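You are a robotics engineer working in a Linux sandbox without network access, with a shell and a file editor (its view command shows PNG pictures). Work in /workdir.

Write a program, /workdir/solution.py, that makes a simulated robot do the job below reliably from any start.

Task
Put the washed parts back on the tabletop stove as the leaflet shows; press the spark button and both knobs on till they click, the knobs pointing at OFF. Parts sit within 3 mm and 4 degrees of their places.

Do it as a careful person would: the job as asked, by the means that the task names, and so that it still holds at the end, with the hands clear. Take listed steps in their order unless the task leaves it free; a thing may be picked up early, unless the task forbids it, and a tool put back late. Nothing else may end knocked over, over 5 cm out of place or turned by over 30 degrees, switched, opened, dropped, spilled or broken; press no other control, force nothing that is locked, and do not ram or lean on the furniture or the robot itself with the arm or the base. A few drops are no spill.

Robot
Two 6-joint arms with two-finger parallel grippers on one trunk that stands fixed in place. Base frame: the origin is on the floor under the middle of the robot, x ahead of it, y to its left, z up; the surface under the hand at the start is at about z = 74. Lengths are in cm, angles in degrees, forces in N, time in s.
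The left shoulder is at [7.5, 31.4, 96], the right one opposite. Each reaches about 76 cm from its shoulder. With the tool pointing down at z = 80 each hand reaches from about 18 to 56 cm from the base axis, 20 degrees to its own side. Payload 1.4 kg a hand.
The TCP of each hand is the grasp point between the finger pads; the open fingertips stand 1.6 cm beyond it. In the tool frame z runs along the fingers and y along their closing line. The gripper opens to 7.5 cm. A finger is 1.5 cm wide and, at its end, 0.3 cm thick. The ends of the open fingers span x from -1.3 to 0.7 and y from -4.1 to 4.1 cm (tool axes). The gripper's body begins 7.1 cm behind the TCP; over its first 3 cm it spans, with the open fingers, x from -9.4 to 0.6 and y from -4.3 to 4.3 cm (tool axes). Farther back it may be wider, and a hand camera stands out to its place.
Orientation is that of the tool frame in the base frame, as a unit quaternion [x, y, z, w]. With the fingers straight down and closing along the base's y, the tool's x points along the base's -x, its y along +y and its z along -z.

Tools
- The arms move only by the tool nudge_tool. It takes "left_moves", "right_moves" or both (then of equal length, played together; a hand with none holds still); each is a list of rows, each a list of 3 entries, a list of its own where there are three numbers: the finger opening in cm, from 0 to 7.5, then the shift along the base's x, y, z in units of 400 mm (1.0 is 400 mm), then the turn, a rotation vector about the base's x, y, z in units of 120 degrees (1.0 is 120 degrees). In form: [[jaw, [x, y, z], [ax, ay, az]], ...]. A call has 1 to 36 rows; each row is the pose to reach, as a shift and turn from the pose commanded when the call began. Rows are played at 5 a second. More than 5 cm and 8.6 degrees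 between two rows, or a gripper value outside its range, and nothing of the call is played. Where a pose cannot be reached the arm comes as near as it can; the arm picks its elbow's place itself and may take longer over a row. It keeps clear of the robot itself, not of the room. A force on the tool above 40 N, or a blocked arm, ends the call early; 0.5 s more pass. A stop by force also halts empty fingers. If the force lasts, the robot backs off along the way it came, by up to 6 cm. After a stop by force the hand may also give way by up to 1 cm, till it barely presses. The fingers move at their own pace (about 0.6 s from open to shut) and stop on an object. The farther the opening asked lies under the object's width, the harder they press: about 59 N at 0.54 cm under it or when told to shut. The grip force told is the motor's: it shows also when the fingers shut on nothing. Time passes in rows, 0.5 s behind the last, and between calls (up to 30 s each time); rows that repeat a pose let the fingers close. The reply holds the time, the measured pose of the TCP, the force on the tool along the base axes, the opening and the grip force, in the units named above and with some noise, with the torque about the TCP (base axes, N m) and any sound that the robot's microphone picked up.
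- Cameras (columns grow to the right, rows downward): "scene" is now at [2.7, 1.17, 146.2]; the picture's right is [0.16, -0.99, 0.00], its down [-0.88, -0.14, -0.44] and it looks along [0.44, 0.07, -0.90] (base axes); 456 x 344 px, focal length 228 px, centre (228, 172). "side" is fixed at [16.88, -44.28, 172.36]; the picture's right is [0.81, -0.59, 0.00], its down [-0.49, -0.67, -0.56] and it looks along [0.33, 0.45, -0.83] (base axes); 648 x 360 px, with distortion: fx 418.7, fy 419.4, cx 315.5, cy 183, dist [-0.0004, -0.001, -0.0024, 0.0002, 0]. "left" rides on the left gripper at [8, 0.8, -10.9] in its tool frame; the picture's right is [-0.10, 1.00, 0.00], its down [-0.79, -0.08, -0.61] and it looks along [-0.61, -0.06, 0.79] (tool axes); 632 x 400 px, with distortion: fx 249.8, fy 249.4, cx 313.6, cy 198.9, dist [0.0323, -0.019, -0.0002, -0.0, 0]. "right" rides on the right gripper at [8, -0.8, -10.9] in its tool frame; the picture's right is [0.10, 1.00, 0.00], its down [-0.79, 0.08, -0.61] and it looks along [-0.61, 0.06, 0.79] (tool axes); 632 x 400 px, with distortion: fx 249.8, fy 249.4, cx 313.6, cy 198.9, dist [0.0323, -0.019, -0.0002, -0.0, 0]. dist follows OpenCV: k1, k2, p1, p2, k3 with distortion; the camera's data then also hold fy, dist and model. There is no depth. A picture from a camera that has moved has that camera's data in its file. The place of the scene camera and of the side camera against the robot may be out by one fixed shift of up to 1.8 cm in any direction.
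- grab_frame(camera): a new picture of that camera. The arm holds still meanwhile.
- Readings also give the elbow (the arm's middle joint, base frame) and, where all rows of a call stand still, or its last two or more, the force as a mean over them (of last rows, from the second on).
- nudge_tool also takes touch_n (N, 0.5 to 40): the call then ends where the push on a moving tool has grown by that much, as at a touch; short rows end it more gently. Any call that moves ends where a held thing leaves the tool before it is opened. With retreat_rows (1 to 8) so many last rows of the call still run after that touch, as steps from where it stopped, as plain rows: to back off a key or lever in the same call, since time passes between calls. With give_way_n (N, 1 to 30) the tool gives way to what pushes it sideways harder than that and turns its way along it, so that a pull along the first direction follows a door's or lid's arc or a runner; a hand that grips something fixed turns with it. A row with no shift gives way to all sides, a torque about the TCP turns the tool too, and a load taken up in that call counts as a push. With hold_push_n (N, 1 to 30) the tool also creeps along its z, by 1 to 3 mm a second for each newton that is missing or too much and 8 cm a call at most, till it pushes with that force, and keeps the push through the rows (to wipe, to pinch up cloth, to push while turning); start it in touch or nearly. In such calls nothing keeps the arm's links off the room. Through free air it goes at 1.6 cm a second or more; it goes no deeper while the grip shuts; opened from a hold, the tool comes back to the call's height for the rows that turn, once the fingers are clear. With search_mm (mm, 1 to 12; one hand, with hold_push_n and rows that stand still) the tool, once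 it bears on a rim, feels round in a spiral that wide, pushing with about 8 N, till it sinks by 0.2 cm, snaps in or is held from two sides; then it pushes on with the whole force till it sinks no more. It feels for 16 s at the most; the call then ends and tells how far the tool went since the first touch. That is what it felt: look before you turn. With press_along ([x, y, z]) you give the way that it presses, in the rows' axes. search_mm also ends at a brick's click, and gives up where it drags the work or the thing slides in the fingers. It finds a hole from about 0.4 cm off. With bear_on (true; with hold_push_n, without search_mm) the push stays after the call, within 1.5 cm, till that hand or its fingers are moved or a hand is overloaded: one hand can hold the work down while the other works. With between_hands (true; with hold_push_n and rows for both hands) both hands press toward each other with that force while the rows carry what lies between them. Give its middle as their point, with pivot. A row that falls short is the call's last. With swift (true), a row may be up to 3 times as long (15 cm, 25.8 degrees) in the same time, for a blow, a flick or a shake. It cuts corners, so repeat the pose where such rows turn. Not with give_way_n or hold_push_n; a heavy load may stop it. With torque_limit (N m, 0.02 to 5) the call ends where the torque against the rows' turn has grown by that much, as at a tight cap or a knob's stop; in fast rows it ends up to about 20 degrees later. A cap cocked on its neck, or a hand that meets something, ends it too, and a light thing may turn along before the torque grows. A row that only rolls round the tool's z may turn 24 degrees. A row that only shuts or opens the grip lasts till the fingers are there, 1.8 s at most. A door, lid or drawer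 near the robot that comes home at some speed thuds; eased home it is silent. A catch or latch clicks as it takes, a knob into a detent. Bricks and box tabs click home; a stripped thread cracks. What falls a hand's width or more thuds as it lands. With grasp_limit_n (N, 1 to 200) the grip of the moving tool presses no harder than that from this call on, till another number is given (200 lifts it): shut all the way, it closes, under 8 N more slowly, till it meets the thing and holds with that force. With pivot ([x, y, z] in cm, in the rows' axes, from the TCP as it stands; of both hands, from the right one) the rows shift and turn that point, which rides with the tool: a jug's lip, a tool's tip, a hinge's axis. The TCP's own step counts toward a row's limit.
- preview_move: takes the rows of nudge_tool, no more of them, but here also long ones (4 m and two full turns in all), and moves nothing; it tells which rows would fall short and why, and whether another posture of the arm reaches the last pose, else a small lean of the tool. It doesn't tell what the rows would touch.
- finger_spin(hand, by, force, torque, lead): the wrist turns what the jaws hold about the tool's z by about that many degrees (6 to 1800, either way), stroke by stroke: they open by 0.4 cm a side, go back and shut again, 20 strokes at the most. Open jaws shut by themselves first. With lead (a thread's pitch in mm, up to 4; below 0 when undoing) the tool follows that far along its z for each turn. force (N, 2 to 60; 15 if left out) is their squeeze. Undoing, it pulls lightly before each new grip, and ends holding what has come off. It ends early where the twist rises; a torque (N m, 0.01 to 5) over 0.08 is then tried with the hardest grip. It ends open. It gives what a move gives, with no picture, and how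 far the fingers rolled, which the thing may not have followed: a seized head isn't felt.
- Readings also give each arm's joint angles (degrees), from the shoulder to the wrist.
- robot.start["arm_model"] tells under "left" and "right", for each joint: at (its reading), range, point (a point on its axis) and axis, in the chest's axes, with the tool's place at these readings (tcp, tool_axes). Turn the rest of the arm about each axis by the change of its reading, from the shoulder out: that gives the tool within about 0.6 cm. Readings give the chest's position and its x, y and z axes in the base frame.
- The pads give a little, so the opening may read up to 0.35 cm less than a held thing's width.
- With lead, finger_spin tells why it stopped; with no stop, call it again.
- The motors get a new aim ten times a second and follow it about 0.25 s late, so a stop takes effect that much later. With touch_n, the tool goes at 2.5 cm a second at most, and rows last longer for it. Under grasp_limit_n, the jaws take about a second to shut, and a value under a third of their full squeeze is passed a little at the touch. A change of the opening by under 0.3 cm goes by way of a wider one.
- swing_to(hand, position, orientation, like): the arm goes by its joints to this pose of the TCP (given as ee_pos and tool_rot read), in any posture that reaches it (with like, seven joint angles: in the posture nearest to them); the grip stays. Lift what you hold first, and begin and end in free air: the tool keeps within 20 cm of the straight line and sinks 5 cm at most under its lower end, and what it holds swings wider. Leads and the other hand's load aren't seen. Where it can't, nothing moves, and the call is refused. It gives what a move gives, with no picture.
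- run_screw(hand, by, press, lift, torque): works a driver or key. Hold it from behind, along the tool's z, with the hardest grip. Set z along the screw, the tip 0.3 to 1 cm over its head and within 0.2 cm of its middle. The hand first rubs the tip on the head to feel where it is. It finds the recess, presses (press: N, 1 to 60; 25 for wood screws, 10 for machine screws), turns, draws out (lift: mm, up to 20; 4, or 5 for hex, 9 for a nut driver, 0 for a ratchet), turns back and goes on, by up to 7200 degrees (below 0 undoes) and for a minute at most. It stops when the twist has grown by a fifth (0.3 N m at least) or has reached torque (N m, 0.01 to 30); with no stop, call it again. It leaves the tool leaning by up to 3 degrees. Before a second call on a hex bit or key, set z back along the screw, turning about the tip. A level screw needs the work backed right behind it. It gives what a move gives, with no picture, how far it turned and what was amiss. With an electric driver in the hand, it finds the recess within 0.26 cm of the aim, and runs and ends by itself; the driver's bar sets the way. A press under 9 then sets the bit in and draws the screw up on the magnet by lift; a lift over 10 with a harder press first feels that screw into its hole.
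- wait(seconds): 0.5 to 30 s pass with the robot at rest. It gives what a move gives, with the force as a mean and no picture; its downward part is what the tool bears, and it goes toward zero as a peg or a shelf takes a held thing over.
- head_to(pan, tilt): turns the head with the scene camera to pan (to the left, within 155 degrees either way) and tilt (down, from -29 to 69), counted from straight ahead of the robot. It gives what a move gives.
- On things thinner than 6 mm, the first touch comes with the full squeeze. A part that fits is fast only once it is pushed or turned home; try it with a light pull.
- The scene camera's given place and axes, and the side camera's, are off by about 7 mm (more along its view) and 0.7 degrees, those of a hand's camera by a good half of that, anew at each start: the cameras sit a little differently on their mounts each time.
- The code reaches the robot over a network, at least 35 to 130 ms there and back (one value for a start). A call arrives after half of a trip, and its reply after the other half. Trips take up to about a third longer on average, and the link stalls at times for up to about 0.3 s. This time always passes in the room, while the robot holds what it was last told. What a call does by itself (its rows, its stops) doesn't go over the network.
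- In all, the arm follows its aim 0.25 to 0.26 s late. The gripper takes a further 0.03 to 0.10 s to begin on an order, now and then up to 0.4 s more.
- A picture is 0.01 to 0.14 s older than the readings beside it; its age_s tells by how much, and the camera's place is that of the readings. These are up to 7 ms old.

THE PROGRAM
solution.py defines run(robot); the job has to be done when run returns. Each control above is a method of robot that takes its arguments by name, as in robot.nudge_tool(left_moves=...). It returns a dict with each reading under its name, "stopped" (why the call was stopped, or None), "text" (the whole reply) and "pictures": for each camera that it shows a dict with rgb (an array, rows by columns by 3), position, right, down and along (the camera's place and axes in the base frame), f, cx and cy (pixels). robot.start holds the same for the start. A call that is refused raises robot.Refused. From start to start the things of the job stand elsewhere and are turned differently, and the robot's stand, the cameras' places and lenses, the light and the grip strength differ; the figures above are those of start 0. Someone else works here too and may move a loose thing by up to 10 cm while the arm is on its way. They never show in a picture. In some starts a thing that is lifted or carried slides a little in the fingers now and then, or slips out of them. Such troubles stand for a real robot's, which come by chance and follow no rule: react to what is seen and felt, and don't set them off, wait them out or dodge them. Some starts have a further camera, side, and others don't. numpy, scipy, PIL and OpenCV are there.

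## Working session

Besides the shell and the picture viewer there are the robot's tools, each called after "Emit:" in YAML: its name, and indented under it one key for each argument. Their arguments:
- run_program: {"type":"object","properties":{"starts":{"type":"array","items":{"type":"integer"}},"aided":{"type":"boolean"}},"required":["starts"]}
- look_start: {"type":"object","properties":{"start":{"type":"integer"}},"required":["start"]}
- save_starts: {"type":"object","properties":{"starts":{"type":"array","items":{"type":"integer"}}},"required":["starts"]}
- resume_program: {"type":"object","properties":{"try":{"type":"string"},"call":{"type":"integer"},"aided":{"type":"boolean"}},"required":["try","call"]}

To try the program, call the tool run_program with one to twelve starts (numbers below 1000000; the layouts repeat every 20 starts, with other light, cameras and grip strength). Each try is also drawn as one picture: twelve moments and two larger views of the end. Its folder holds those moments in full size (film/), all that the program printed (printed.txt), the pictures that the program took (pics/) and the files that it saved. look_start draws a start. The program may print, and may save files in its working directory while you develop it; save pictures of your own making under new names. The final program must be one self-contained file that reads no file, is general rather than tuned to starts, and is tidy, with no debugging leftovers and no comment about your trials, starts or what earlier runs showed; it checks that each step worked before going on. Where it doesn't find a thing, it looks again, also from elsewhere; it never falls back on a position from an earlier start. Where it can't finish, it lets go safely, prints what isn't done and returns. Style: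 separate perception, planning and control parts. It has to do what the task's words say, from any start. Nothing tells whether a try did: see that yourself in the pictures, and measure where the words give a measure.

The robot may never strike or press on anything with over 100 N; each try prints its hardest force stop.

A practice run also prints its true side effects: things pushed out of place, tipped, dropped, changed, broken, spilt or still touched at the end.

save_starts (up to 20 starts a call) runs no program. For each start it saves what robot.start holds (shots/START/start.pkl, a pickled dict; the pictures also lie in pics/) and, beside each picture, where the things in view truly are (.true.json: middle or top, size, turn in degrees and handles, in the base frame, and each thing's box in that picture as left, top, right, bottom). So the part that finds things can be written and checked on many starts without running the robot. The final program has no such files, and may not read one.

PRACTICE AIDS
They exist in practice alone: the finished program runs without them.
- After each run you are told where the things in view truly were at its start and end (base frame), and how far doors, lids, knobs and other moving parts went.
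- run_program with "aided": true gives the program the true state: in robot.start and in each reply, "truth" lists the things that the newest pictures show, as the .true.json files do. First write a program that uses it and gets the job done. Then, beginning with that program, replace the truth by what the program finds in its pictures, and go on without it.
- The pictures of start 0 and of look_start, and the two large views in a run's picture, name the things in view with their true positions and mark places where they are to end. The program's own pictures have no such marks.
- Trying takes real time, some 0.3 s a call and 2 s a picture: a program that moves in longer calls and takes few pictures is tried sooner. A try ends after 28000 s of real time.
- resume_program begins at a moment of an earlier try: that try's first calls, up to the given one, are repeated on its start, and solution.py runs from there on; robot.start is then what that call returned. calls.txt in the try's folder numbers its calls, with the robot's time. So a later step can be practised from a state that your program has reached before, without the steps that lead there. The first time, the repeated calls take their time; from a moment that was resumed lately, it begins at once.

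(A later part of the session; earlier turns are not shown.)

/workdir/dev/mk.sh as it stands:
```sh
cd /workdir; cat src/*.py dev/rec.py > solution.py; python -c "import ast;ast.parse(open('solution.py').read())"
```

```bash
cd /workdir && ls && wc -l src/*.py && sh dev/mk.sh && python dev/lint.py solution.py | head -30 && ls runs | tail -20
```

```text
dev
pics
runs
shots
solution.py
src
start0
v
   122 src/a_geometry.py
   181 src/b_shapes.py
   267 src/c_models.py
   128 src/d_arm.py
   269 src/e_vision.py
   233 src/f1_scene.py
   156 src/f2_search.py
   330 src/g_planning.py
   108 src/h_control.py
   421 src/i_job.py
  2215 total
unused param at in flanks
unused param thickness in prism
unused param ys in box
unused param zs in box
unused param spacing in gripper_cloud
unused param twists in turns
unused local shorts in grips
unused local x in grips
unused local y in grips
unused local slide in grips
unused local contact in grips
unused local lowest in grips
unused param T in measure_edges
unused param T in outline_of
unused local to_camera in outline_of
unused param but in landmarks
unused param but in things
unused param kind in loose
unused local clash in admit
unused param view in find_swung
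unused param scene in find_swung
unused local pads in find_swung
unused param guess in find_large
unused param stove in find_boards
unused local green in find_boards
unused local sigma in find_boards
unused param view in candidates
unused local relief in plan_move
unused local yaw in plan_move
unused local outline in plan_drag
016_start45
016_start46
016_start50
016_start51
016_start53
016_start57
016_start58
016_start59
017_start44
017_start45
017_start47
017_start48
017_start49
017_start50
017_start52
017_start54
017_start55
017_start56
017_start70
017_start90
```

```bash
cd /workdir && cat src/i_job.py
```

```text
# ======================================================================================
# The job: looking round, handling one part, and the whole sequence
# ======================================================================================

class Lookout:
    """Finds the things, and finds them again when they have moved."""

    HEAD_TURNS = ((7, 60), (-8, 56), (22, 56), (7, 68), (7, 48))
    SURE = 1.3    # the merit of a sighting that needs no second look

    def __init__(self, driver):
        self.driver, self.scene = driver, driver.scene
        self.coverage, self.head_turn, self.stove_from_head = None, None, None

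    def find_fixtures(self):
        scene = self.scene
        for head_turn in self.HEAD_TURNS:
            view = self.driver.overlook(*head_turn)
            stove = find_stove(view)
            if stove is None:
                continue
            boards, leaflets = find_boards(view, stove), find_leaflets(view, stove)
            if scene.stove is None or len(boards + leaflets) > len(scene.boards + scene.leaflets):
                scene.stove, scene.boards, scene.leaflets = stove, boards, leaflets
                self.head_turn, self.stove_from_head = head_turn, stove
            if len(scene.boards + scene.leaflets) == 3:
                break
        if scene.stove is None:
            raise Mishap('the stove was not found')
        self.coverage = Coverage(scene.stove)

    def check_stove(self):
        """Follow the stove if the head sees that it has moved."""
        stove = find_stove(self.driver.overlook(*self.head_turn))
        if stove is not None and stride(stove, self.stove_from_head) > 1.0:
            self.scene.move_stove(stove @ inverse(self.stove_from_head))
            self.stove_from_head = stove

    def get_bearings(self, hand):
        """Learn how the hand and its camera sit, from looks at the stove from several sides."""
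        side, cameras = 1 if hand.name == 'left' else -1, []
        for target, distance in (((-2, 4 * side, 0), 30), ((-6, 0, 0), 20), ((-4, 9 * side, 0), 20)):
            _, tool = viewpoint(self.scene, hand, carry(self.scene.stove, target), distance, cameras)
            cameras.append(self.look_from(hand, tool, KINDS, calibrate=True).camera)

    def look_from(self, hand, tool, kinds, calibrate=False):
        hand.jaw = FULL_OPENING
        self.driver.travel(hand, tool)
        view = self.driver.look(hand, calibrate)
        self.take_in(hand, view, kinds)
        return view

    def take_in(self, hand, view, kinds):
        """Search a picture for parts of these kinds."""
        quality = sight_quality(hand, Relief(self.scene.fixtures()), view.camera[None], self.coverage.tiles)[0]
        if quality.max() > 0.15:
            find_parts(view, self.scene, kinds, self.coverage.tiles[quality > 0.15])
        self.coverage.note(view.camera, quality)

    def look_close(self, point, kinds):
        """Look at a point with the hand that sees it best, from a side that is new."""
        options = [(*viewpoint(self.scene, hand, point, 20, self.coverage.cameras[-3:]), hand)
                   for hand in self.driver.hands]
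        cost, tool, hand = min(options, key=lambda option: option[0] + (option[2] is not self.driver.active))
        if not np.isfinite(cost):
            raise Mishap('there is no place to look from')
        return self.look_from(hand, tool, kinds)

    def seek(self, least, hands=None):
        """Look for the missing parts as long as a look is worth this much."""
        while self.scene.missing():
            options = [(*survey_pose(self.scene, hand, self.coverage), hand) for hand in hands or self.driver.hands]
            worth, tool, hand = max(options, key=lambda option: option[0] * (1 + (option[2] is self.driver.active)))
            if worth < least:
                break
            self.look_from(hand, tool, KINDS)

    def lose(self, part, points, radius):
        """Forget a part, which may now lie within the radius of one of the points."""
        self.scene.parts.remove(part)
        self.coverage.expect(points, radius)

    def check_neighbours(self, hand, view, part):
        """Make sure that the other loose parts in a picture are still where they were."""
        for other in [p for p in self.scene.parts if p is not part and not p.place]:
            if has_gone(view, other, self.scene.obstacles(other)):
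                self.lose(other, other.pose[:3, 3], 11)
                self.take_in(hand, view, self.scene.missing())

    def part_for(self, place):
        """The loose part that is to go to the place, looked for all over if need be."""
        scene, goal = self.scene, self.scene.goal(place)
        self.seek(1.5)
        doubted = []
        for _ in range(7):
            if not scene.loose(place.kind):
                self.seek(0.3)
            if not scene.loose(place.kind):
                self.coverage = Coverage(scene.stove)
                continue
            part = min(scene.loose(place.kind), key=lambda p: gap_between(p.pose, goal))
            part.checked |= any(gap_between(part.pose, T) < 3 for T in doubted)
            if part.merit >= self.SURE or part.checked:
                return part
            doubted.append(part.pose)
            self.lose(part, part.pose[:3, 3], 4)
            self.look_close(part.pose[:3, 3], KINDS)
        raise NotFound(f'no {place.kind.name} was found')


class Fitter:
    """Takes parts up and puts them down."""

    def __init__(self, driver, lookout):
        self.driver, self.lookout, self.scene = driver, lookout, driver.scene
        self.aims = cycle((0.0, 0.4, -0.4))

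    def sight(self, hand, part, fresh):
        """Measure the part that the hand is about to take."""
        view, kind = self.driver.look(hand), part.kind
        doubt = kind.doubt(0.2, 0.1) if fresh else kind.doubt(0.7, (0.5, 0.5, 0.2))
        if not self.scene.track(part, view, doubt, kind.doubt(3, (0.8, 0.8, 0.1)), fresh):
            self.lookout.lose(part, part.pose[:3, 3], 11)
            self.lookout.take_in(hand, view, KINDS)
            raise Mishap(f'the {kind.name} is not where it was')
        return view

    def draw_in(self, part):
        """Draw a part that cannot be taken where it lies to a better spot, with the fingertips in its bore.

        The hand may not see the part from there, so it aims a little differently each time.
        """
        driver = self.driver
        hand, first, last, shift = plan_drag(self.scene, driver.hands, part)
        first = shifted(first, next(self.aims) * np.cross(UP, unit(shift)))
        hand.jaw = 0.0
        driver.travel(hand, raised(first, HOVER))
        driver.look(hand)
        driver.settle(hand, raised(first, 1.0), touch_n=12)
        driver.glide(hand, raised(first, -0.3), 0.3, touch_n=8)
        driver.glide(hand, raised(last, -0.3), 0.4, touch_n=15)
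        driver.rise(hand, HOVER)
        way = part.pose[:3, 3] + np.outer([0, 0.5, 1], shift)
        self.lookout.lose(part, way, 4)
        self.lookout.look_close(way[-1], KINDS)

    def pick(self, move):
        driver, hand, part, kind = self.driver, move.hand, move.part, move.part.kind
        hand.jaw = kind.opening
        driver.travel(hand, raised(move.pick, HOVER))
        view = self.sight(hand, part, fresh=False)
        if kind is KNOB and not has_spot(view, kind, part.pose, []):
            raise Doubt(part, 'the knob points another way')
        self.lookout.check_neighbours(hand, view, part)
        move = adjust_move(self.scene, move)
        if not np.isfinite(move.cost):
            raise Mishap(f'the {kind.name} cannot be taken as planned')
        driver.travel(hand, raised(move.pick, kind.height - kind.tips[0] + 0.8))
        self.sight(hand, part, fresh=True)
        driver.glide(hand, move.pick, 0.5, touch_n=10)
        self.sight(hand, part, fresh=True)
        if stride(hand.tool, move.pick) > 0.8:
            hand.balked.append(move.pick)
            raise Mishap(f'the fingers did not get round the {kind.name}')
        if stride(hand.tool, move.pick) > 0.2:
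            driver.settle(hand, move.pick)
        part.pose = part.pose @ move.turn
        hold = inverse(hand.tool) @ part.pose
        driver.set_jaws(hand, 0.0)
        if not max(kind.width - 0.8, 0.85 * kind.width - 0.2) < hand.width < kind.width + 0.4:
            driver.set_jaws(hand, kind.opening)
            raise Doubt(part, f'the fingers did not shut on the {kind.name}')
        hand.part, hand.hold = part, hold
        driver.rise(hand, 2.5)
        self.check_hold(hand, 2.0, (0.08, 0.25, 0.08), fresh=False)

    def check_hold(self, hand, turn_deg=0.3, shift_cm=0.03, fresh=True):
        if not hand.measure_hold(self.driver.look(hand), self.scene, turn_deg, shift_cm, fresh):
            raise Mishap(f'the {hand.part.kind.name} is not seen in the fingers')

    def bring(self, hand, goal, height):
        """Carry the held part over a goal; gives the goal's frame, turned to suit the grip."""
        for _ in range(3):
            frame = drop_frame(self.scene, hand, goal)
            if frame is None:
                break
            self.driver.travel(hand, raised(frame, height) @ inverse(hand.hold))
            self.check_hold(hand, 0.7, 0.05, fresh=False)
            if stride(hand.part.pose, raised(frame, height)) < 1.2:
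                return frame
        raise Mishap(f'the {hand.part.kind.name} cannot be put down as it is held')

    def line_up(self, hand, frame):
        """Bring the held part to a nearby pose, by sight."""
        for _ in range(3):
            self.driver.glide(hand, raised(frame, 0.2) @ inverse(hand.hold), 1.0)
            self.check_hold(hand)
            if stride(hand.part.pose, raised(frame, 0.2)) < 0.45:
                break
        self.driver.settle(hand, frame @ inverse(hand.hold))

    def height_over(self, hand, frame):
        """How far the held part is seen to stand above a pose; infinite if it is off to the side."""
        self.check_hold(hand, 0.5, 0.04)
        aside, above, _ = misfit(hand.part, frame)
        return above if aside < 0.8 else np.inf

    def seat(self, hand, frame, place, feel):
        """One try at getting the held part home, by feel if so asked; tells whether it went there."""
        driver = self.driver
        self.line_up(hand, raised(frame, place.depth + 0.4))
        driver.sounds.clear()
        driver.glide(hand, raised(frame, -0.1) @ inverse(hand.hold), 0.3, touch_n=8)
        above = self.height_over(hand, frame)
        for _ in range(3):
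            if not place.stop < above < np.inf:
                break
            if feel:
                driver.press(hand, 8, search_mm=6)
            else:
                driver.press(hand, 4, np.clip(4 * level(frame - hand.part.pose), -0.6, 0.6))
            before, above = above, self.height_over(hand, frame)
            if above > before - 0.1 and (feel or gap_between(hand.part.pose, frame) < 0.1):
                break
        if above > place.stop:
            driver.rise(hand, 1.2)
            self.check_hold(hand, 1.0, 0.05)
            return False
        if place.clicks:
            for force in (8, 14, 22):
                if not driver.clicked():
                    driver.press(hand, force)
            driver.glide(hand, frame @ inverse(hand.hold))
        return driver.clicked() or not place.clicks

    def centre(self, hand, frame):
        """Bring a seated part to the middle of the play that it has, just clear of the bottom."""
        for _ in range(3):
            if gap_between(hand.part.pose, frame) < 0.1:
                break
            self.driver.settle(hand, raised(frame, 0.15) @ inverse(hand.hold), tolerance=0.08)
            self.check_hold(hand, 0.5, 0.04)

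    def release(self, hand, frame):
        """Let go of the part and draw back; tells whether it is then seen there."""
        part, hand.part = hand.part, None
        part.pose, part.covariance = frame, part.kind.doubt(1.3, 0.12)
        self.driver.set_jaws(hand, part.kind.opening)
        self.driver.rise(hand, HOVER)
        return self.gauge(part, self.driver.look(hand))

    def gauge(self, part, view):
        """Measure a part that has been put down; tells whether the picture shows it."""
        return self.scene.track(part, view, part.kind.doubt(0.7, 0.1), part.kind.doubt(6, 0.6), fresh=False)

    def set_down(self, hand, goal):
        frame = self.bring(hand, goal, 2.0)
        self.driver.glide(hand, raised(frame, -0.1) @ inverse(hand.hold), 0.4, touch_n=8)
        self.release(hand, frame)

    def let_go(self, hand):
        """Lower a part that cannot be put down squarely till it touches, and leave it there."""
        tool = landing(self.scene, hand)
        self.driver.travel(hand, raised(tool, 3))
        self.driver.glide(hand, tool, 0.4, touch_n=8)
        self.forget(hand, (hand.tool @ hand.hold)[:3, 3])
        self.driver.rise(hand, HOVER)

    def forget(self, hand, points):
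        """Open the fingers; the part that they held now lies near one of the points."""
        part, hand.part = hand.part, None
        self.lookout.lose(part, points, 8)
        self.driver.set_jaws(hand, part.kind.opening)

    def install(self, hand, place):
        part, goal = hand.part, self.scene.goal(place)
        self.scene.approached = place
        frame = self.bring(hand, self.scene.entry(place), HOVER)
        if not hand.sees_stove:
            raise StoveLost('the stove is not where it was')
        onward = unit(level(part.pose - hand.tool @ hand.mount))    # told least well by a picture
        if not any(self.seat(hand, shifted(frame, offset * onward), place, feel)
                   for offset, feel in ((0, False), (0, False), (0.3, False), (-0.3, False), (0, True))):
            raise Mishap(f'the {place.name} does not go home')
        frame = shifted(frame, (goal - frame)[:3, 3])
        if part.kind in (PAN, SUPPORT):
            self.centre(hand, frame)
        seen = self.release(hand, frame)
        self.verify(part, place, seen)
        self.scene.approached = None

    def verify(self, part, place, seen):
        """Count the part as fitted if it sits in the place; a doubt is settled from other sides."""
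        part.place = None
        for further_looks in (2, 1, 0):
            aside, above, angle = misfit(part, self.scene.goal(place))
            if seen and aside < 0.22 and abs(above) < 0.25 and angle < 3.0:
                part.place = place
                return
            if further_looks:
                seen = self.gauge(part, self.lookout.look_close(part.pose[:3, 3], ()))
        if not seen:
            self.lookout.lose(part, part.pose[:3, 3], 6)
        raise Mishap(f'the {place.name} does not sit right')


class Job:
    ATTEMPTS = 14    # carries and failed tries for one place

    def __init__(self, robot):
        self.scene = Scene()
        self.driver = Driver(robot, self.scene)
        self.lookout = Lookout(self.driver)
        self.fitter = Fitter(self.driver, self.lookout)

    def survey(self):
        for hand in self.driver.hands:
            hand.calibrate(self.driver.picture(hand.name))
            self.driver.glide(hand, PARKED[hand.name], 2.8)
        self.lookout.find_fixtures()
        for hand in reversed(self.driver.hands):
            self.persist(self.lookout.get_bearings, hand)
            self.persist(self.lookout.seek, 5.0, [hand])

    def persist(self, step, *arguments):
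        """Take a step, and take it again after a mishap; tells whether it worked."""
        for _ in range(3):
            try:
                step(*arguments)
                return True
            except Mishap as mishap:
                self.recover(mishap)
        return False

    def recover(self, mishap):
        """Take note of a lost part, and bring the hand up into free air."""
        print(f'{mishap}; trying again')
        driver, hand = self.driver, self.driver.active
        try:
            if isinstance(mishap, Doubt):
                mishap.part.merit, mishap.part.checked = 0.0, False
            if isinstance(mishap, Slip):
                self.fitter.forget(hand, np.array(driver.trail[-10:]) + hand.tool[:3, :3] @ hand.hold[:3, 3])
            driver.rise(hand, np.clip(STOVE_TOP + 9 - hand.tool[2, 3], 0.5, 4))
            if isinstance(mishap, StoveLost):
                driver.park(hand)
                self.lookout.check_stove()
        except Slip as slip:
            self.recover(slip)
        except Mishap as further:
            print(further)

    def fill(self, place):
        """Bring a part to the place, by way of other spots if need be."""
        scene, fitter, move, failures = self.scene, self.fitter, None, 0
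        for hand in self.driver.hands:
            hand.balked.clear()
        for _ in range(self.ATTEMPTS):
            try:
                if not self.driver.active.part:
                    move, failures = plan_move(scene, self.driver.hands, self.lookout.part_for(place), place), 0
                    if not np.isfinite(move.cost):
                        fitter.draw_in(move.part)
                        continue
                    fitter.pick(move)
                if failures >= 4:
                    fitter.let_go(move.hand)
                elif failures >= 2:
                    fitter.set_down(move.hand, spare_goal(scene, move.hand))
                elif not move.place:
                    fitter.set_down(move.hand, move.goal)
                else:
                    fitter.install(move.hand, place)
                    return True
            except NotFound as mishap:
                print(mishap)
                break
            except Mishap as mishap:
                failures += 1
                self.recover(mishap)
        return False

    def inspect(self):
        """Look the stove over; the place of a part that has been disturbed is open again."""
        scene = self.scene
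        for side in (1, -1):
            view = self.lookout.look_close(carry(scene.stove, (-2, side * 5, 0)), ())
            for part in [p for p in scene.parts if p.place and not scene.covered(p.place)]:
                if part.place.local[1, 3] * side >= 0:
                    self.fitter.verify(part, part.place, self.fitter.gauge(part, view))

    def assemble(self):
        for _ in range(3):
            if not all(self.fill(place) for place in self.scene.open_places()):
                return
            self.persist(self.inspect)
            if not self.scene.open_places():
                return

    def withdraw(self):
        """Set down whatever is still held, and move the hand clear."""
        hand = self.driver.active
        if hand.part and not self.persist(lambda: hand.part and self.fitter.let_go(hand)):
            self.driver.glide(hand, raised(hand.tool, TABLE - hand.tool[2, 3]), 0.4, touch_n=8)
            self.fitter.forget(hand, hand.tool[:3, 3])
        self.persist(self.driver.park, hand)


def run(robot):
    job = Job(robot)
    try:
        job.survey()
    except Mishap as mishap:
        print(mishap)
    else:
        job.assemble()
        job.withdraw()
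    undone = [place.name for place in job.scene.open_places()]
    print(f'Not done: {", ".join(undone)}.' if undone else 'All parts are in their places.')
```

```bash
cd /workdir && cat src/g_planning.py src/h_control.py
```

```text
# ======================================================================================
# Planning: grips, viewpoints and routes
# ======================================================================================

HOVER = 5.5          # a hand comes straight down from this height over its work
RELAY_COST = 2.2     # of setting a part down on the way to take it anew


class Relief:
    """The height of whatever stands around, on a grid."""

    CELL, CORNER, CELLS = 0.2, np.array([-10.0, -95.0]), np.array([600, 950])

    def __init__(self, bodies):
        self.height = np.full(self.CELLS, TABLE, np.float32)
        for points in (carry(T, shape.cloud) for shape, T in bodies):
            np.maximum.at(self.height, self.cells(points), points[:, 2].astype(np.float32))
        self.widened = {}

    def cells(self, points):
        return tuple(np.clip(((points[..., i] - self.CORNER[i]) / self.CELL).astype(np.int32), 0, self.CELLS[i] - 1)
                     for i in (0, 1))

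    def under(self, points, margin):
        """The greatest height within the margin around each point."""
        if margin not in self.widened:
            size = 2 * round(margin / self.CELL) + 1
            disc = cv2.getStructuringElement(cv2.MORPH_ELLIPSE, (size, size))
            self.widened[margin] = cv2.dilate(self.height, disc)
        return self.widened[margin][self.cells(points)]

    def shortfall(self, tools, cloud, margin):
        """How far each tool pose must rise to keep the points of the cloud clear."""
        points, room = cloud
        tools, points = tools.astype(np.float32), points.astype(np.float32)
        placed = points @ tools[..., :3, :3].swapaxes(-1, -2) + tools[..., None, :3, 3]
        return (self.under(placed, margin) + room - placed[..., 2]).max(-1)


def strain(hand, tools):
    """How awkward each pose is for the arm; infinite where it is out of reach."""
    posture = Posture(hand.name, hand.error.reading_for(tools))
    cost = (0.4 * (posture.joints[..., 5] / 90) ** 2 + (np.maximum(12 - posture.leeway, 0) / 10) ** 2
            + (np.maximum(2.5 - posture.slack, 0) / 1.5) ** 2)
    for T in hand.balked:
        cost += 2.5 * np.exp(-(np.linalg.norm((tools - T) * [8, 8, 8, 1], axis=(-2, -1)) / 7) ** 2)
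    return np.where(posture.possible(2.5, 0.2), cost, np.inf)


def stance_cost(hand, relief, tools, opening, easy_lean):
    """The cost of working at each pose with the fingers open, coming straight down to it."""
    cost = strain(hand, tools) + (np.degrees(np.arccos(np.clip(-tools[..., 2, 2], -1, 1))) / easy_lean) ** 2
    left = np.isfinite(cost)
    if left.any():
        cloud = gripper_cloud(hand.name, opening)
        cost[left] += (0.7 * strain(hand, raised(tools[left], HOVER))
                       + np.where(relief.shortfall(tools[left], cloud, 0.4) > 0, np.inf, 0)
                       + 0.5 * np.clip(relief.shortfall(tools[left], cloud, 1.2), 0, 1))
    return cost


def stances(hand, relief, kind, T, easy_lean, twists=(0,), near=None):
    """For each grip on a part at T: its least cost, and the part's frame turned to suit it."""
    grips, weakness = kind.grips
    frames = T @ kind.turns(twists)
    tools = frames @ grips[:, None]
    cost = (stance_cost(hand, relief, tools, kind.opening, easy_lean) + weakness[:, None]
            + np.resize(twists, len(frames)) ** 2 / 150)
    if near is not None:
        cost += np.linalg.norm(tools[..., :3, :3] - near[:3, :3], axis=(-2, -1))
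    return cost.min(1), frames[cost.argmin(1)]


@dataclass
class Move:
    """One carry of a part: `turn @ grip` is the tool in the part's frame, `goal @ grip` in the room."""
    cost: float
    hand: Hand
    part: Part
    turn: np.ndarray
    grip: np.ndarray
    goal: np.ndarray
    place: Place = None    # None if the part is only set down at the goal

    @property
    def pick(self):
        return self.part.pose @ self.turn @ self.grip


def best_move(hands, part, picks, drops):
    """The cheapest carry, from each hand's stances at both of its ends."""
    moves = []
    for hand, (pick_cost, frames), (drop_cost, goals) in zip(hands, picks, drops):
        i = (pick_cost + drop_cost).argmin()
        moves.append(Move(pick_cost[i] + drop_cost[i], hand, part, inverse(part.pose) @ frames[i],
                          part.kind.grips[0][i], goals[i]))
    return min(moves, key=lambda move: move.cost)


def free_spots(scene, part):
    """Level places on the stove's front and on the boards where the part can be set down."""
    radius = part.kind.radius
    spots = list(carry(scene.stove, grid([-7.5], [-14.5, -4.75, 4.75, 14.5], [0]))) if radius < 3 else []
    for board in scene.boards:
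        points = carry(board, grid(*(steps(-half, half, 4.0) for half in BOARD_HALF - radius - 0.5), [0]))
        spots += list(points[(np.abs(carry(inverse(scene.stove), points)[:, :2]) > STOVE_HALF + radius + 2).any(1)])
    return [spot for spot in spots if all(np.hypot(*(spot - p.pose[:3, 3])[:2]) > radius + p.kind.radius + 1.2
                                          for p in scene.parts if p is not part)]


def plan_move(scene, hands, part, place):
    """The next carry on the part's way to its place: straight there, or to where it is taken anew."""
    kind, goal = part.kind, scene.goal(place)
    relief = Relief(scene.obstacles(part))
    picks = [stances(hand, relief, kind, part.pose, 35, kind.twists) for hand in hands]
    drops = [stances(hand, relief, kind, goal, 22) for hand in hands]
    best = best_move(hands, part, picks, drops)
    best.place = place
    least = RELAY_COST + sum(min(cost.min() for cost, _ in end) for end in (picks, drops))
    if best.cost <= least or not np.isfinite(least):
        return best
    spots = sorted(free_spots(scene, part), key=lambda spot: np.linalg.norm(spot - part.pose[:3, 3])
                   + 1.5 * np.linalg.norm(spot - goal[:3, 3]))
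    for tried, spot in enumerate(spots):
        if best.cost < least + 0.15 * tried:
            break
        for yaw in np.arange(0, kind.period or 1, 30):
            relays = [stances(hand, relief, kind, upright(*spot, yaw), 50) for hand in hands]
            move = best_move(hands, part, picks, relays)
            move.cost += RELAY_COST + best_move(hands, part, relays, drops).cost
            best = min(best, move, key=lambda m: m.cost)
    return best


def squeeze_cost(hand, relief, tools):
    """The cost of each pose of the shut gripper, where it may have to pass things closely."""
    cost, (points, room) = strain(hand, tools), gripper_cloud(hand.name, 0.0, 0.5)
    left = np.isfinite(cost)
    near, wide = (np.maximum(relief.shortfall(tools[left], (points, 1.7 * room), margin), 0) for margin in (0.2, 0.6))
    cost[left] += np.where(near < 0.7, 15 * near ** 2, np.inf) + np.minimum(wide, 1)
    return cost


def fingertip_pose(hand, relief, point, near=None):
    """The best tool pose with the shut fingertips at a point."""
    angles = grid(range(-75, 76, 3), np.arange(30, 61, 1.5), range(-40, 41, 10))
    rotations = np.array([pointing(yaw, tilt) @ turn(2, roll) for yaw, tilt, roll in angles])
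    tools = pose(rotations, point - rotations @ (0.6, 0, 1.6))
    cost = strain(hand, raised(tools, HOVER)) + (angles[:, 2] / 40) ** 2
    if near is not None:
        cost += 8 * np.linalg.norm(rotations - near[:3, :3], axis=(1, 2))
    best = np.argsort(cost + strain(hand, tools))[:2000]
    return tools[best[(cost[best] + squeeze_cost(hand, relief, tools[best])).argmin()]]


def plan_drag(scene, hands, part):
    """How to draw a small part to where it can be taken: the hand, its first and last pose, and the shift."""
    kind, relief = part.kind, Relief(scene.obstacles(part))
    outline, top = carry(part.pose, circle(kind.radius, 0)), carry(part.pose, (0, 0, kind.height - 0.4))
    shifts = [shift for length in range(4, 13) for shift in circle(length, 0, 24) if kind.radius < 3 and (
        relief.under(outline + np.outer(steps(0.2, 1, 0.1), shift)[:, None], 0.2) < part.pose[2, 3] + 0.4).all()]
    plans = [(np.inf,)]
    for hand in hands:
        first = fingertip_pose(hand, relief, top)
        costs = [stances(hand, relief, kind, shifted(part.pose, shift), 35)[0].min() + 0.1 * np.linalg.norm(shift)
                 for shift in shifts if np.isfinite(strain(hand, first))]
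        for i in np.argsort(costs)[:5]:
            last = fingertip_pose(hand, relief, top + shifts[i], first)
            cost = costs[i] + squeeze_cost(hand, relief, between(first, last, steps(0, 1, 0.1))).mean()
            plans.append((cost, hand, first, last, shifts[i]))
    cost, *plan = min(plans, key=lambda plan: plan[0])
    if not np.isfinite(cost):
        raise Doubt(part, f'the {kind.name} is out of reach')
    return plan


def adjust_move(scene, move):
    """The same carry, planned anew for where the part and the hand are now."""
    hand, part = move.hand, move.part
    relief = Relief(scene.obstacles(part))
    picks = stances(hand, relief, part.kind, part.pose, 35, part.kind.twists, hand.tool)
    adjusted = best_move([hand], part, [picks], [stances(hand, relief, part.kind, move.goal, 22 if move.place else 50)])
    adjusted.place = move.place
    return adjusted


def drop_frame(scene, hand, goal):
    """The goal's frame, turned to suit the way in which the hand holds its part."""
    kind = hand.part.kind
    relief = Relief(scene.obstacles(hand.part))
    for lift in (0.0, 0.15, 0.3, 0.5):
        frames = raised(goal, lift) @ kind.turns()
        cost = stance_cost(hand, relief, frames @ inverse(hand.hold), kind.opening, 50)
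        if np.isfinite(cost.min()):
            return frames[cost.argmin()]
    return None


def spare_goal(scene, hand):
    """The nearest free place where the hand can set its part down."""
    for spot in sorted(free_spots(scene, hand.part), key=lambda spot: np.linalg.norm(spot - hand.tool[:3, 3]))[:20]:
        for yaw in np.arange(0, hand.part.kind.period or 1, 30):
            goal = upright(*spot, yaw_of(hand.tool @ hand.hold) + yaw)
            if drop_frame(scene, hand, goal) is not None:
                return goal
    raise Mishap(f'there is no room to set the {hand.part.kind.name} down')


def landing(scene, hand):
    """The nearest tool pose that lets the held part, however it hangs, touch down on a free place."""
    kind, relief = hand.part.kind, Relief(scene.obstacles(hand.part))
    for spot in sorted(free_spots(scene, hand.part), key=lambda spot: np.linalg.norm(spot - hand.tool[:3, 3])):
        for yaw in (0, 45, -45, 90, -90):
            tool = pose(turn(2, yaw) @ hand.tool[:3, :3])
            load = carry(tool @ hand.hold, kind.shape.cloud)
            tool = shifted(tool, spot - [*load[:, :2].mean(0), load[:, 2].min()])
            tool = raised(tool, max(relief.shortfall(tool, gripper_cloud(hand.name, kind.opening), 0.4), 0))
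            if tool[2, 3] < spot[2] + 2 * kind.radius + 2 and np.isfinite(strain(hand, raised(tool, [0, 3]))).all():
                return tool
    raise Mishap(f'there is no room to let the {kind.name} go')


def misfit(part, goal):
    """How far a part is from a goal: to the side, upward, and by its greatest angle."""
    local = inverse(goal) @ part.pose
    yaw = abs(wrap(yaw_of(local), part.kind.period)) if part.kind.period else 0.0
    return np.hypot(*local[:2, 3]), local[2, 3], max(lean_of(local), yaw)


def viewpoint(scene, hand, target, distance, avoid=()):
    """The cost and the pose of a clear look at a point, from other sides than the cameras in `avoid`."""
    relief, cloud = Relief(scene.obstacles()), gripper_cloud(hand.name, FULL_OPENING)
    rotations = np.array([pointing(yaw, tilt) for yaw in range(0, 360, 15) for tilt in range(-15, 46, 5)])
    sight = rotations @ turn(1, -18)[:, 2]
    ranges = distance * np.array([1.0, 1.2, 1.5])[:, None]
    cameras = target - ranges[..., None] * sight
    tools = pose(rotations, cameras - rotations @ hand.mount[:3, 3])
    ray = target - sight[:, None] * np.arange(4.0, 16.0)[:, None]
    cost = (strain(hand, tools) + np.interp(-sight[:, 2], (0.4, 0.6, 1), (6, 1.2, 0)) + 3 * (ranges / distance - 1)
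            + 3 * (relief.under(ray, 0.4) > ray[..., 2]).any(1)
            + 0.15 * np.linalg.norm(rotations - hand.tool[:3, :3], axis=(1, 2))
            + np.where(relief.shortfall(tools, cloud, 1.6) > -1.5, np.inf, 0))
    for camera in avoid:
        cost += 3 * np.exp(-np.linalg.norm(cameras - camera[:3, 3], axis=-1) / (0.4 * distance))
    best = np.unravel_index(cost.argmin(), cost.shape)
    return cost[best], tools[best]


def sight_quality(hand, relief, cameras, points):
    """From 0 to 1: how well the hand's camera at each pose shows each point of a level surface."""
    ray = points - cameras[:, None, :3, 3]
    distance = np.linalg.norm(ray, axis=-1)
    quality = np.minimum(34 / distance, 1) ** 2 * np.clip((-ray[..., 2] / distance - 0.45) / 0.3, 0, 1)
    back = (points + 0.8 * UP)[:, None] - (ray / distance[..., None])[:, :, None] * np.c_[[2.0, 4.5, 7.0, 12.0]]
    return quality * hand.window(ray @ cameras[:, :3, :3]) * (relief.under(back, 0.4) < back[..., 2]).all(-1)


def survey_pose(scene, hand, coverage):
    """The pose from which the hand sees most of what needs a look, and the worth of that look."""
    relief, side = Relief(scene.fixtures()), 1 if hand.name == 'left' else -1
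    spots = grid(steps(22, 62, 8), scene.stove[1, 3] + side * steps(0, 48, 8), [88.0, 95.0])
    rotations = np.array([pointing(yaw, tilt) for yaw in range(-90, 91, 30) for tilt in (-15, 0, 15, 30)])
    tools = pose(rotations[:, None], spots).reshape(-1, 4, 4)
    tools = tools[strain(hand, tools) < 1]
    cameras = tools @ hand.mount
    worth = sight_quality(hand, relief, cameras, coverage.tiles) @ coverage.need
    for camera in coverage.cameras:
        worth *= 1 - 0.8 * np.exp(-np.linalg.norm(cameras[:, :3, 3] - camera[:3, 3], axis=1) / 8)
    worth /= 1 + 0.1 * np.linalg.norm(tools[:, :3, :3] - hand.tool[:3, :3], axis=(1, 2))
    relief, cloud = Relief(scene.obstacles()), gripper_cloud(hand.name, FULL_OPENING)
    for i in np.argsort(-worth):
        if relief.shortfall(tools[i], cloud, 1.6) < -2:
            return worth[i], tools[i]
    return 0.0, None


def between(start, end, shares):
    """Poses on the straight way from one pose to another."""
    return displaced(start, np.outer(shares, displacement(end, start)))


def stride(start, end):
    """The length of a step between poses, a turn of 3 degrees counting as 1 cm."""
    step = displacement(end, start)
    return max(np.linalg.norm(step[3:]), np.degrees(np.linalg.norm(step[:3])) / 3)


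def sweep(hand, start, end, pull, lean):
    """Poses from start to end, drawn towards the shoulder and leaning outward on the way."""
    def heading(T):
        out = Posture(hand.name, T).out
        bearing = np.degrees(np.arctan2(out[1], out[0]))
        return bearing + wrap(np.degrees(np.arctan2(-T[0, 1], T[1, 1])) - bearing)

    first, last = heading(start), heading(end)
    shares = steps(0, 1, 1 / (stride(start, end) + abs(last - first) / 3 + 2 * abs(pull) + lean / 2 + 1))
    unturned = [pose(turn(2, -yaw) @ T[:3, :3], T[:3, 3]) for yaw, T in ((first, start), (last, end))]
    tools = displaced(between(*unturned, shares), np.outer(np.radians(first + shares * (last - first)), np.eye(6)[2]))
    out, bulge = Posture(hand.name, tools).out, np.minimum(4 * np.minimum(shares, 1 - shares), 1)[:, None]
    return displaced(tools, bulge * np.c_[np.radians(lean) * np.cross(out, UP), -pull * out])


def outline_in_transit(hand, caution):
    """Points on the gripper and its load, and the room to keep under each; a load may slide and droop."""
    points, room = gripper_cloud(hand.name, round(hand.width * 2 + 0.5) / 2)
    if hand.part:
        load = carry(hand.hold, hand.part.kind.shape.cloud[::3])
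        droop = 0.3 * caution * np.linalg.norm(load, axis=1)
        points, room = np.vstack([points, load]), np.r_[room, 0.1 + droop]
    return points, room + 1.2


def route(scene, hand, end):
    """Stretches of poses that take the hand and its load to `end`: up, across and down."""
    start, relief = hand.tool, Relief(scene.obstacles(hand.part))
    detours = grid([0, 3, 6, 10, 15, -5, -10], [0, 10, 20], [1.0, 0.5, 0.0]).tolist()
    for pull, lean, caution in sorted(detours, key=lambda d: abs(d[0]) + d[1] / 2 - 25 * d[2]):
        tools = sweep(hand, start, end, pull, lean)
        cloud = outline_in_transit(hand, caution * min(gap_between(start, end) / 6, 1))
        z = tools[:, 2, 3] + np.maximum(relief.shortfall(tools, cloud, 1.6), 0)
        z = np.minimum(np.maximum.accumulate(z), np.maximum.accumulate(z[::-1])[::-1])
        tools[:, 2, 3] = (z - 1.2 * np.abs(np.subtract.outer(*[np.arange(len(z))] * 2))).max(1)
        legs = [between(start, tools[0], steps(0, 1, 0.2)), tools, between(tools[-1], end, steps(0, 1, 0.2))]
        way = np.concatenate(legs)
        way = way[np.linalg.norm(way - start, axis=(1, 2)) > 2]
        if not len(way) or Posture(hand.name, hand.error.reading_for(way)).possible(0.5, 0.3 * caution + 0.05).all():
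            return legs
    raise Mishap(f'the {hand.name} arm has no free way')


# ======================================================================================
# Control: moving the arms
# ======================================================================================

PARKED = {'left': pose(pointing(0), (25, 48, 99)), 'right': pose(pointing(0), (25, -48, 99))}


class Driver:
    """Moves the hands to true poses and keeps what is known of them up to date."""

    ROWS = 20    # in one call

    def __init__(self, robot, scene):
        self.robot, self.scene = robot, scene
        self.hands = [Hand(name, robot.start, self.picture(name)) for name in HANDS]
        self.active = self.hands[0]
        self.trail = []     # where the tool has been since it last showed its load
        self.sounds = []

    def picture(self, camera):
        return self.robot.grab_frame(camera=camera)['pictures'][camera]

    def play(self, hand, readings, **guards):
        """Run through poses as the arm reads them; tells whether it came to their end."""
        for first in range(0, len(readings), self.ROWS):
            batch = readings[first:first + self.ROWS]
            moves = [displacement(T, hand.aim) for T in batch]
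            rows = [[hand.jaw, (move[3:] / 40).tolist(), (np.degrees(move[:3]) / 120).tolist()] for move in moves]
            try:
                reply = self.robot.nudge_tool(**{f'{hand.name}_moves': rows}, **guards)
            except self.robot.Refused as refusal:
                raise Mishap(f'a move was refused: {refusal}') from None
            for each in self.hands:
                each.note(reply)
            self.sounds.append(str(reply.get('heard')))
            led = reply['stopped'] or 'hold_push_n' in guards
            hand.aim = between(batch[-1], hand.error.reading, [1.0 if led else 0.35])[0]
            reached = np.argmin([stride(T, hand.error.reading) for T in batch])
            self.trail = self.trail[-4:] + [T[:3, 3] for T in batch[:reached + 1]]
            if hand.part and (hand.width < 0.25 * hand.part.kind.width or 'left the tool' in str(reply['stopped'])):
                raise Slip(f'the {hand.part.kind.name} has slipped from the fingers')
            if reply['stopped']:
                return False
        return True

    def glide(self, hand, end, pace=2.0, **guards):
        """Go straight to a pose, `pace` cm a row."""
        start, end = hand.aim, hand.error.reading_for(end)
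        return self.play(hand, between(start, end, steps(0, 1, pace / (stride(start, end) + 1e-3))[1:]), **guards)

    def settle(self, hand, end, tolerance=0.12, **guards):
        """Go to a nearby pose, and go on correcting till the arm has truly come there."""
        for _ in range(4):
            if stride(hand.tool, end) < tolerance or not self.glide(hand, end, **guards):
                break

    def travel(self, hand, end):
        """Go to a pose by a free way, with the other hand out of it."""
        if hand is not self.active:
            self.park(self.active)
            self.active = hand
        rows = []
        for leg in route(self.scene, hand, end):
            way = np.r_[0, np.cumsum([stride(a, b) for a, b in zip(leg, leg[1:])])]
            if way[-1] > 0.2:
                at = np.interp(steps(0, way[-1], 2.4)[1:], way, np.arange(len(leg)) * (1 - 1e-9))
                rows += rows[-1:] + [between(leg[int(i)], leg[int(i) + 1], [i % 1])[0] for i in at]
        if not self.play(hand, hand.error.reading_for(np.array(rows or [end]))) or stride(hand.tool, end) > 1.5:
            hand.balked.append(end)
            raise Mishap(f'the {hand.name} hand did not get through')

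    def park(self, hand):
        if stride(hand.tool, PARKED[hand.name]) > 5:
            self.travel(hand, PARKED[hand.name])

    def set_jaws(self, hand, opening):
        hand.jaw = opening
        self.play(hand, [hand.aim] * 3)

    def press(self, hand, force, slide=(0, 0, 0), **search):
        """Push straight down, and meanwhile slide sideways by so much."""
        readings = shifted(hand.aim, np.outer([0, 0, 0.33, 0.67, 1, 1, 1], slide))
        self.play(hand, readings, hold_push_n=force, press_along=[0, 0, -1], **search)

    def rise(self, hand, height):
        """Go straight up, as far as the arm can."""
        ends = raised(hand.tool, steps(height, 0, 0.5))
        for end in ends[Posture(hand.name, hand.error.reading_for(ends)).possible(0.5, 0.05)][:1]:
            self.glide(hand, end, 1.3)

    def clicked(self):
        return any(word in sound for sound in self.sounds for word in ('snap', 'click'))

    def look(self, hand, calibrate=False):
        """A picture from the hand, which also corrects what is known of its pose."""
        picture = self.picture(hand.name)
        if calibrate:
            hand.calibrate(picture)
        view = hand.view(picture)
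        hand.sees_stove = hand.locate(view, self.scene)
        return view

    def overlook(self, pan, tilt):
        """A picture from the head."""
        self.robot.head_to(pan=pan, tilt=tilt)
        return View(self.picture('scene'))
```

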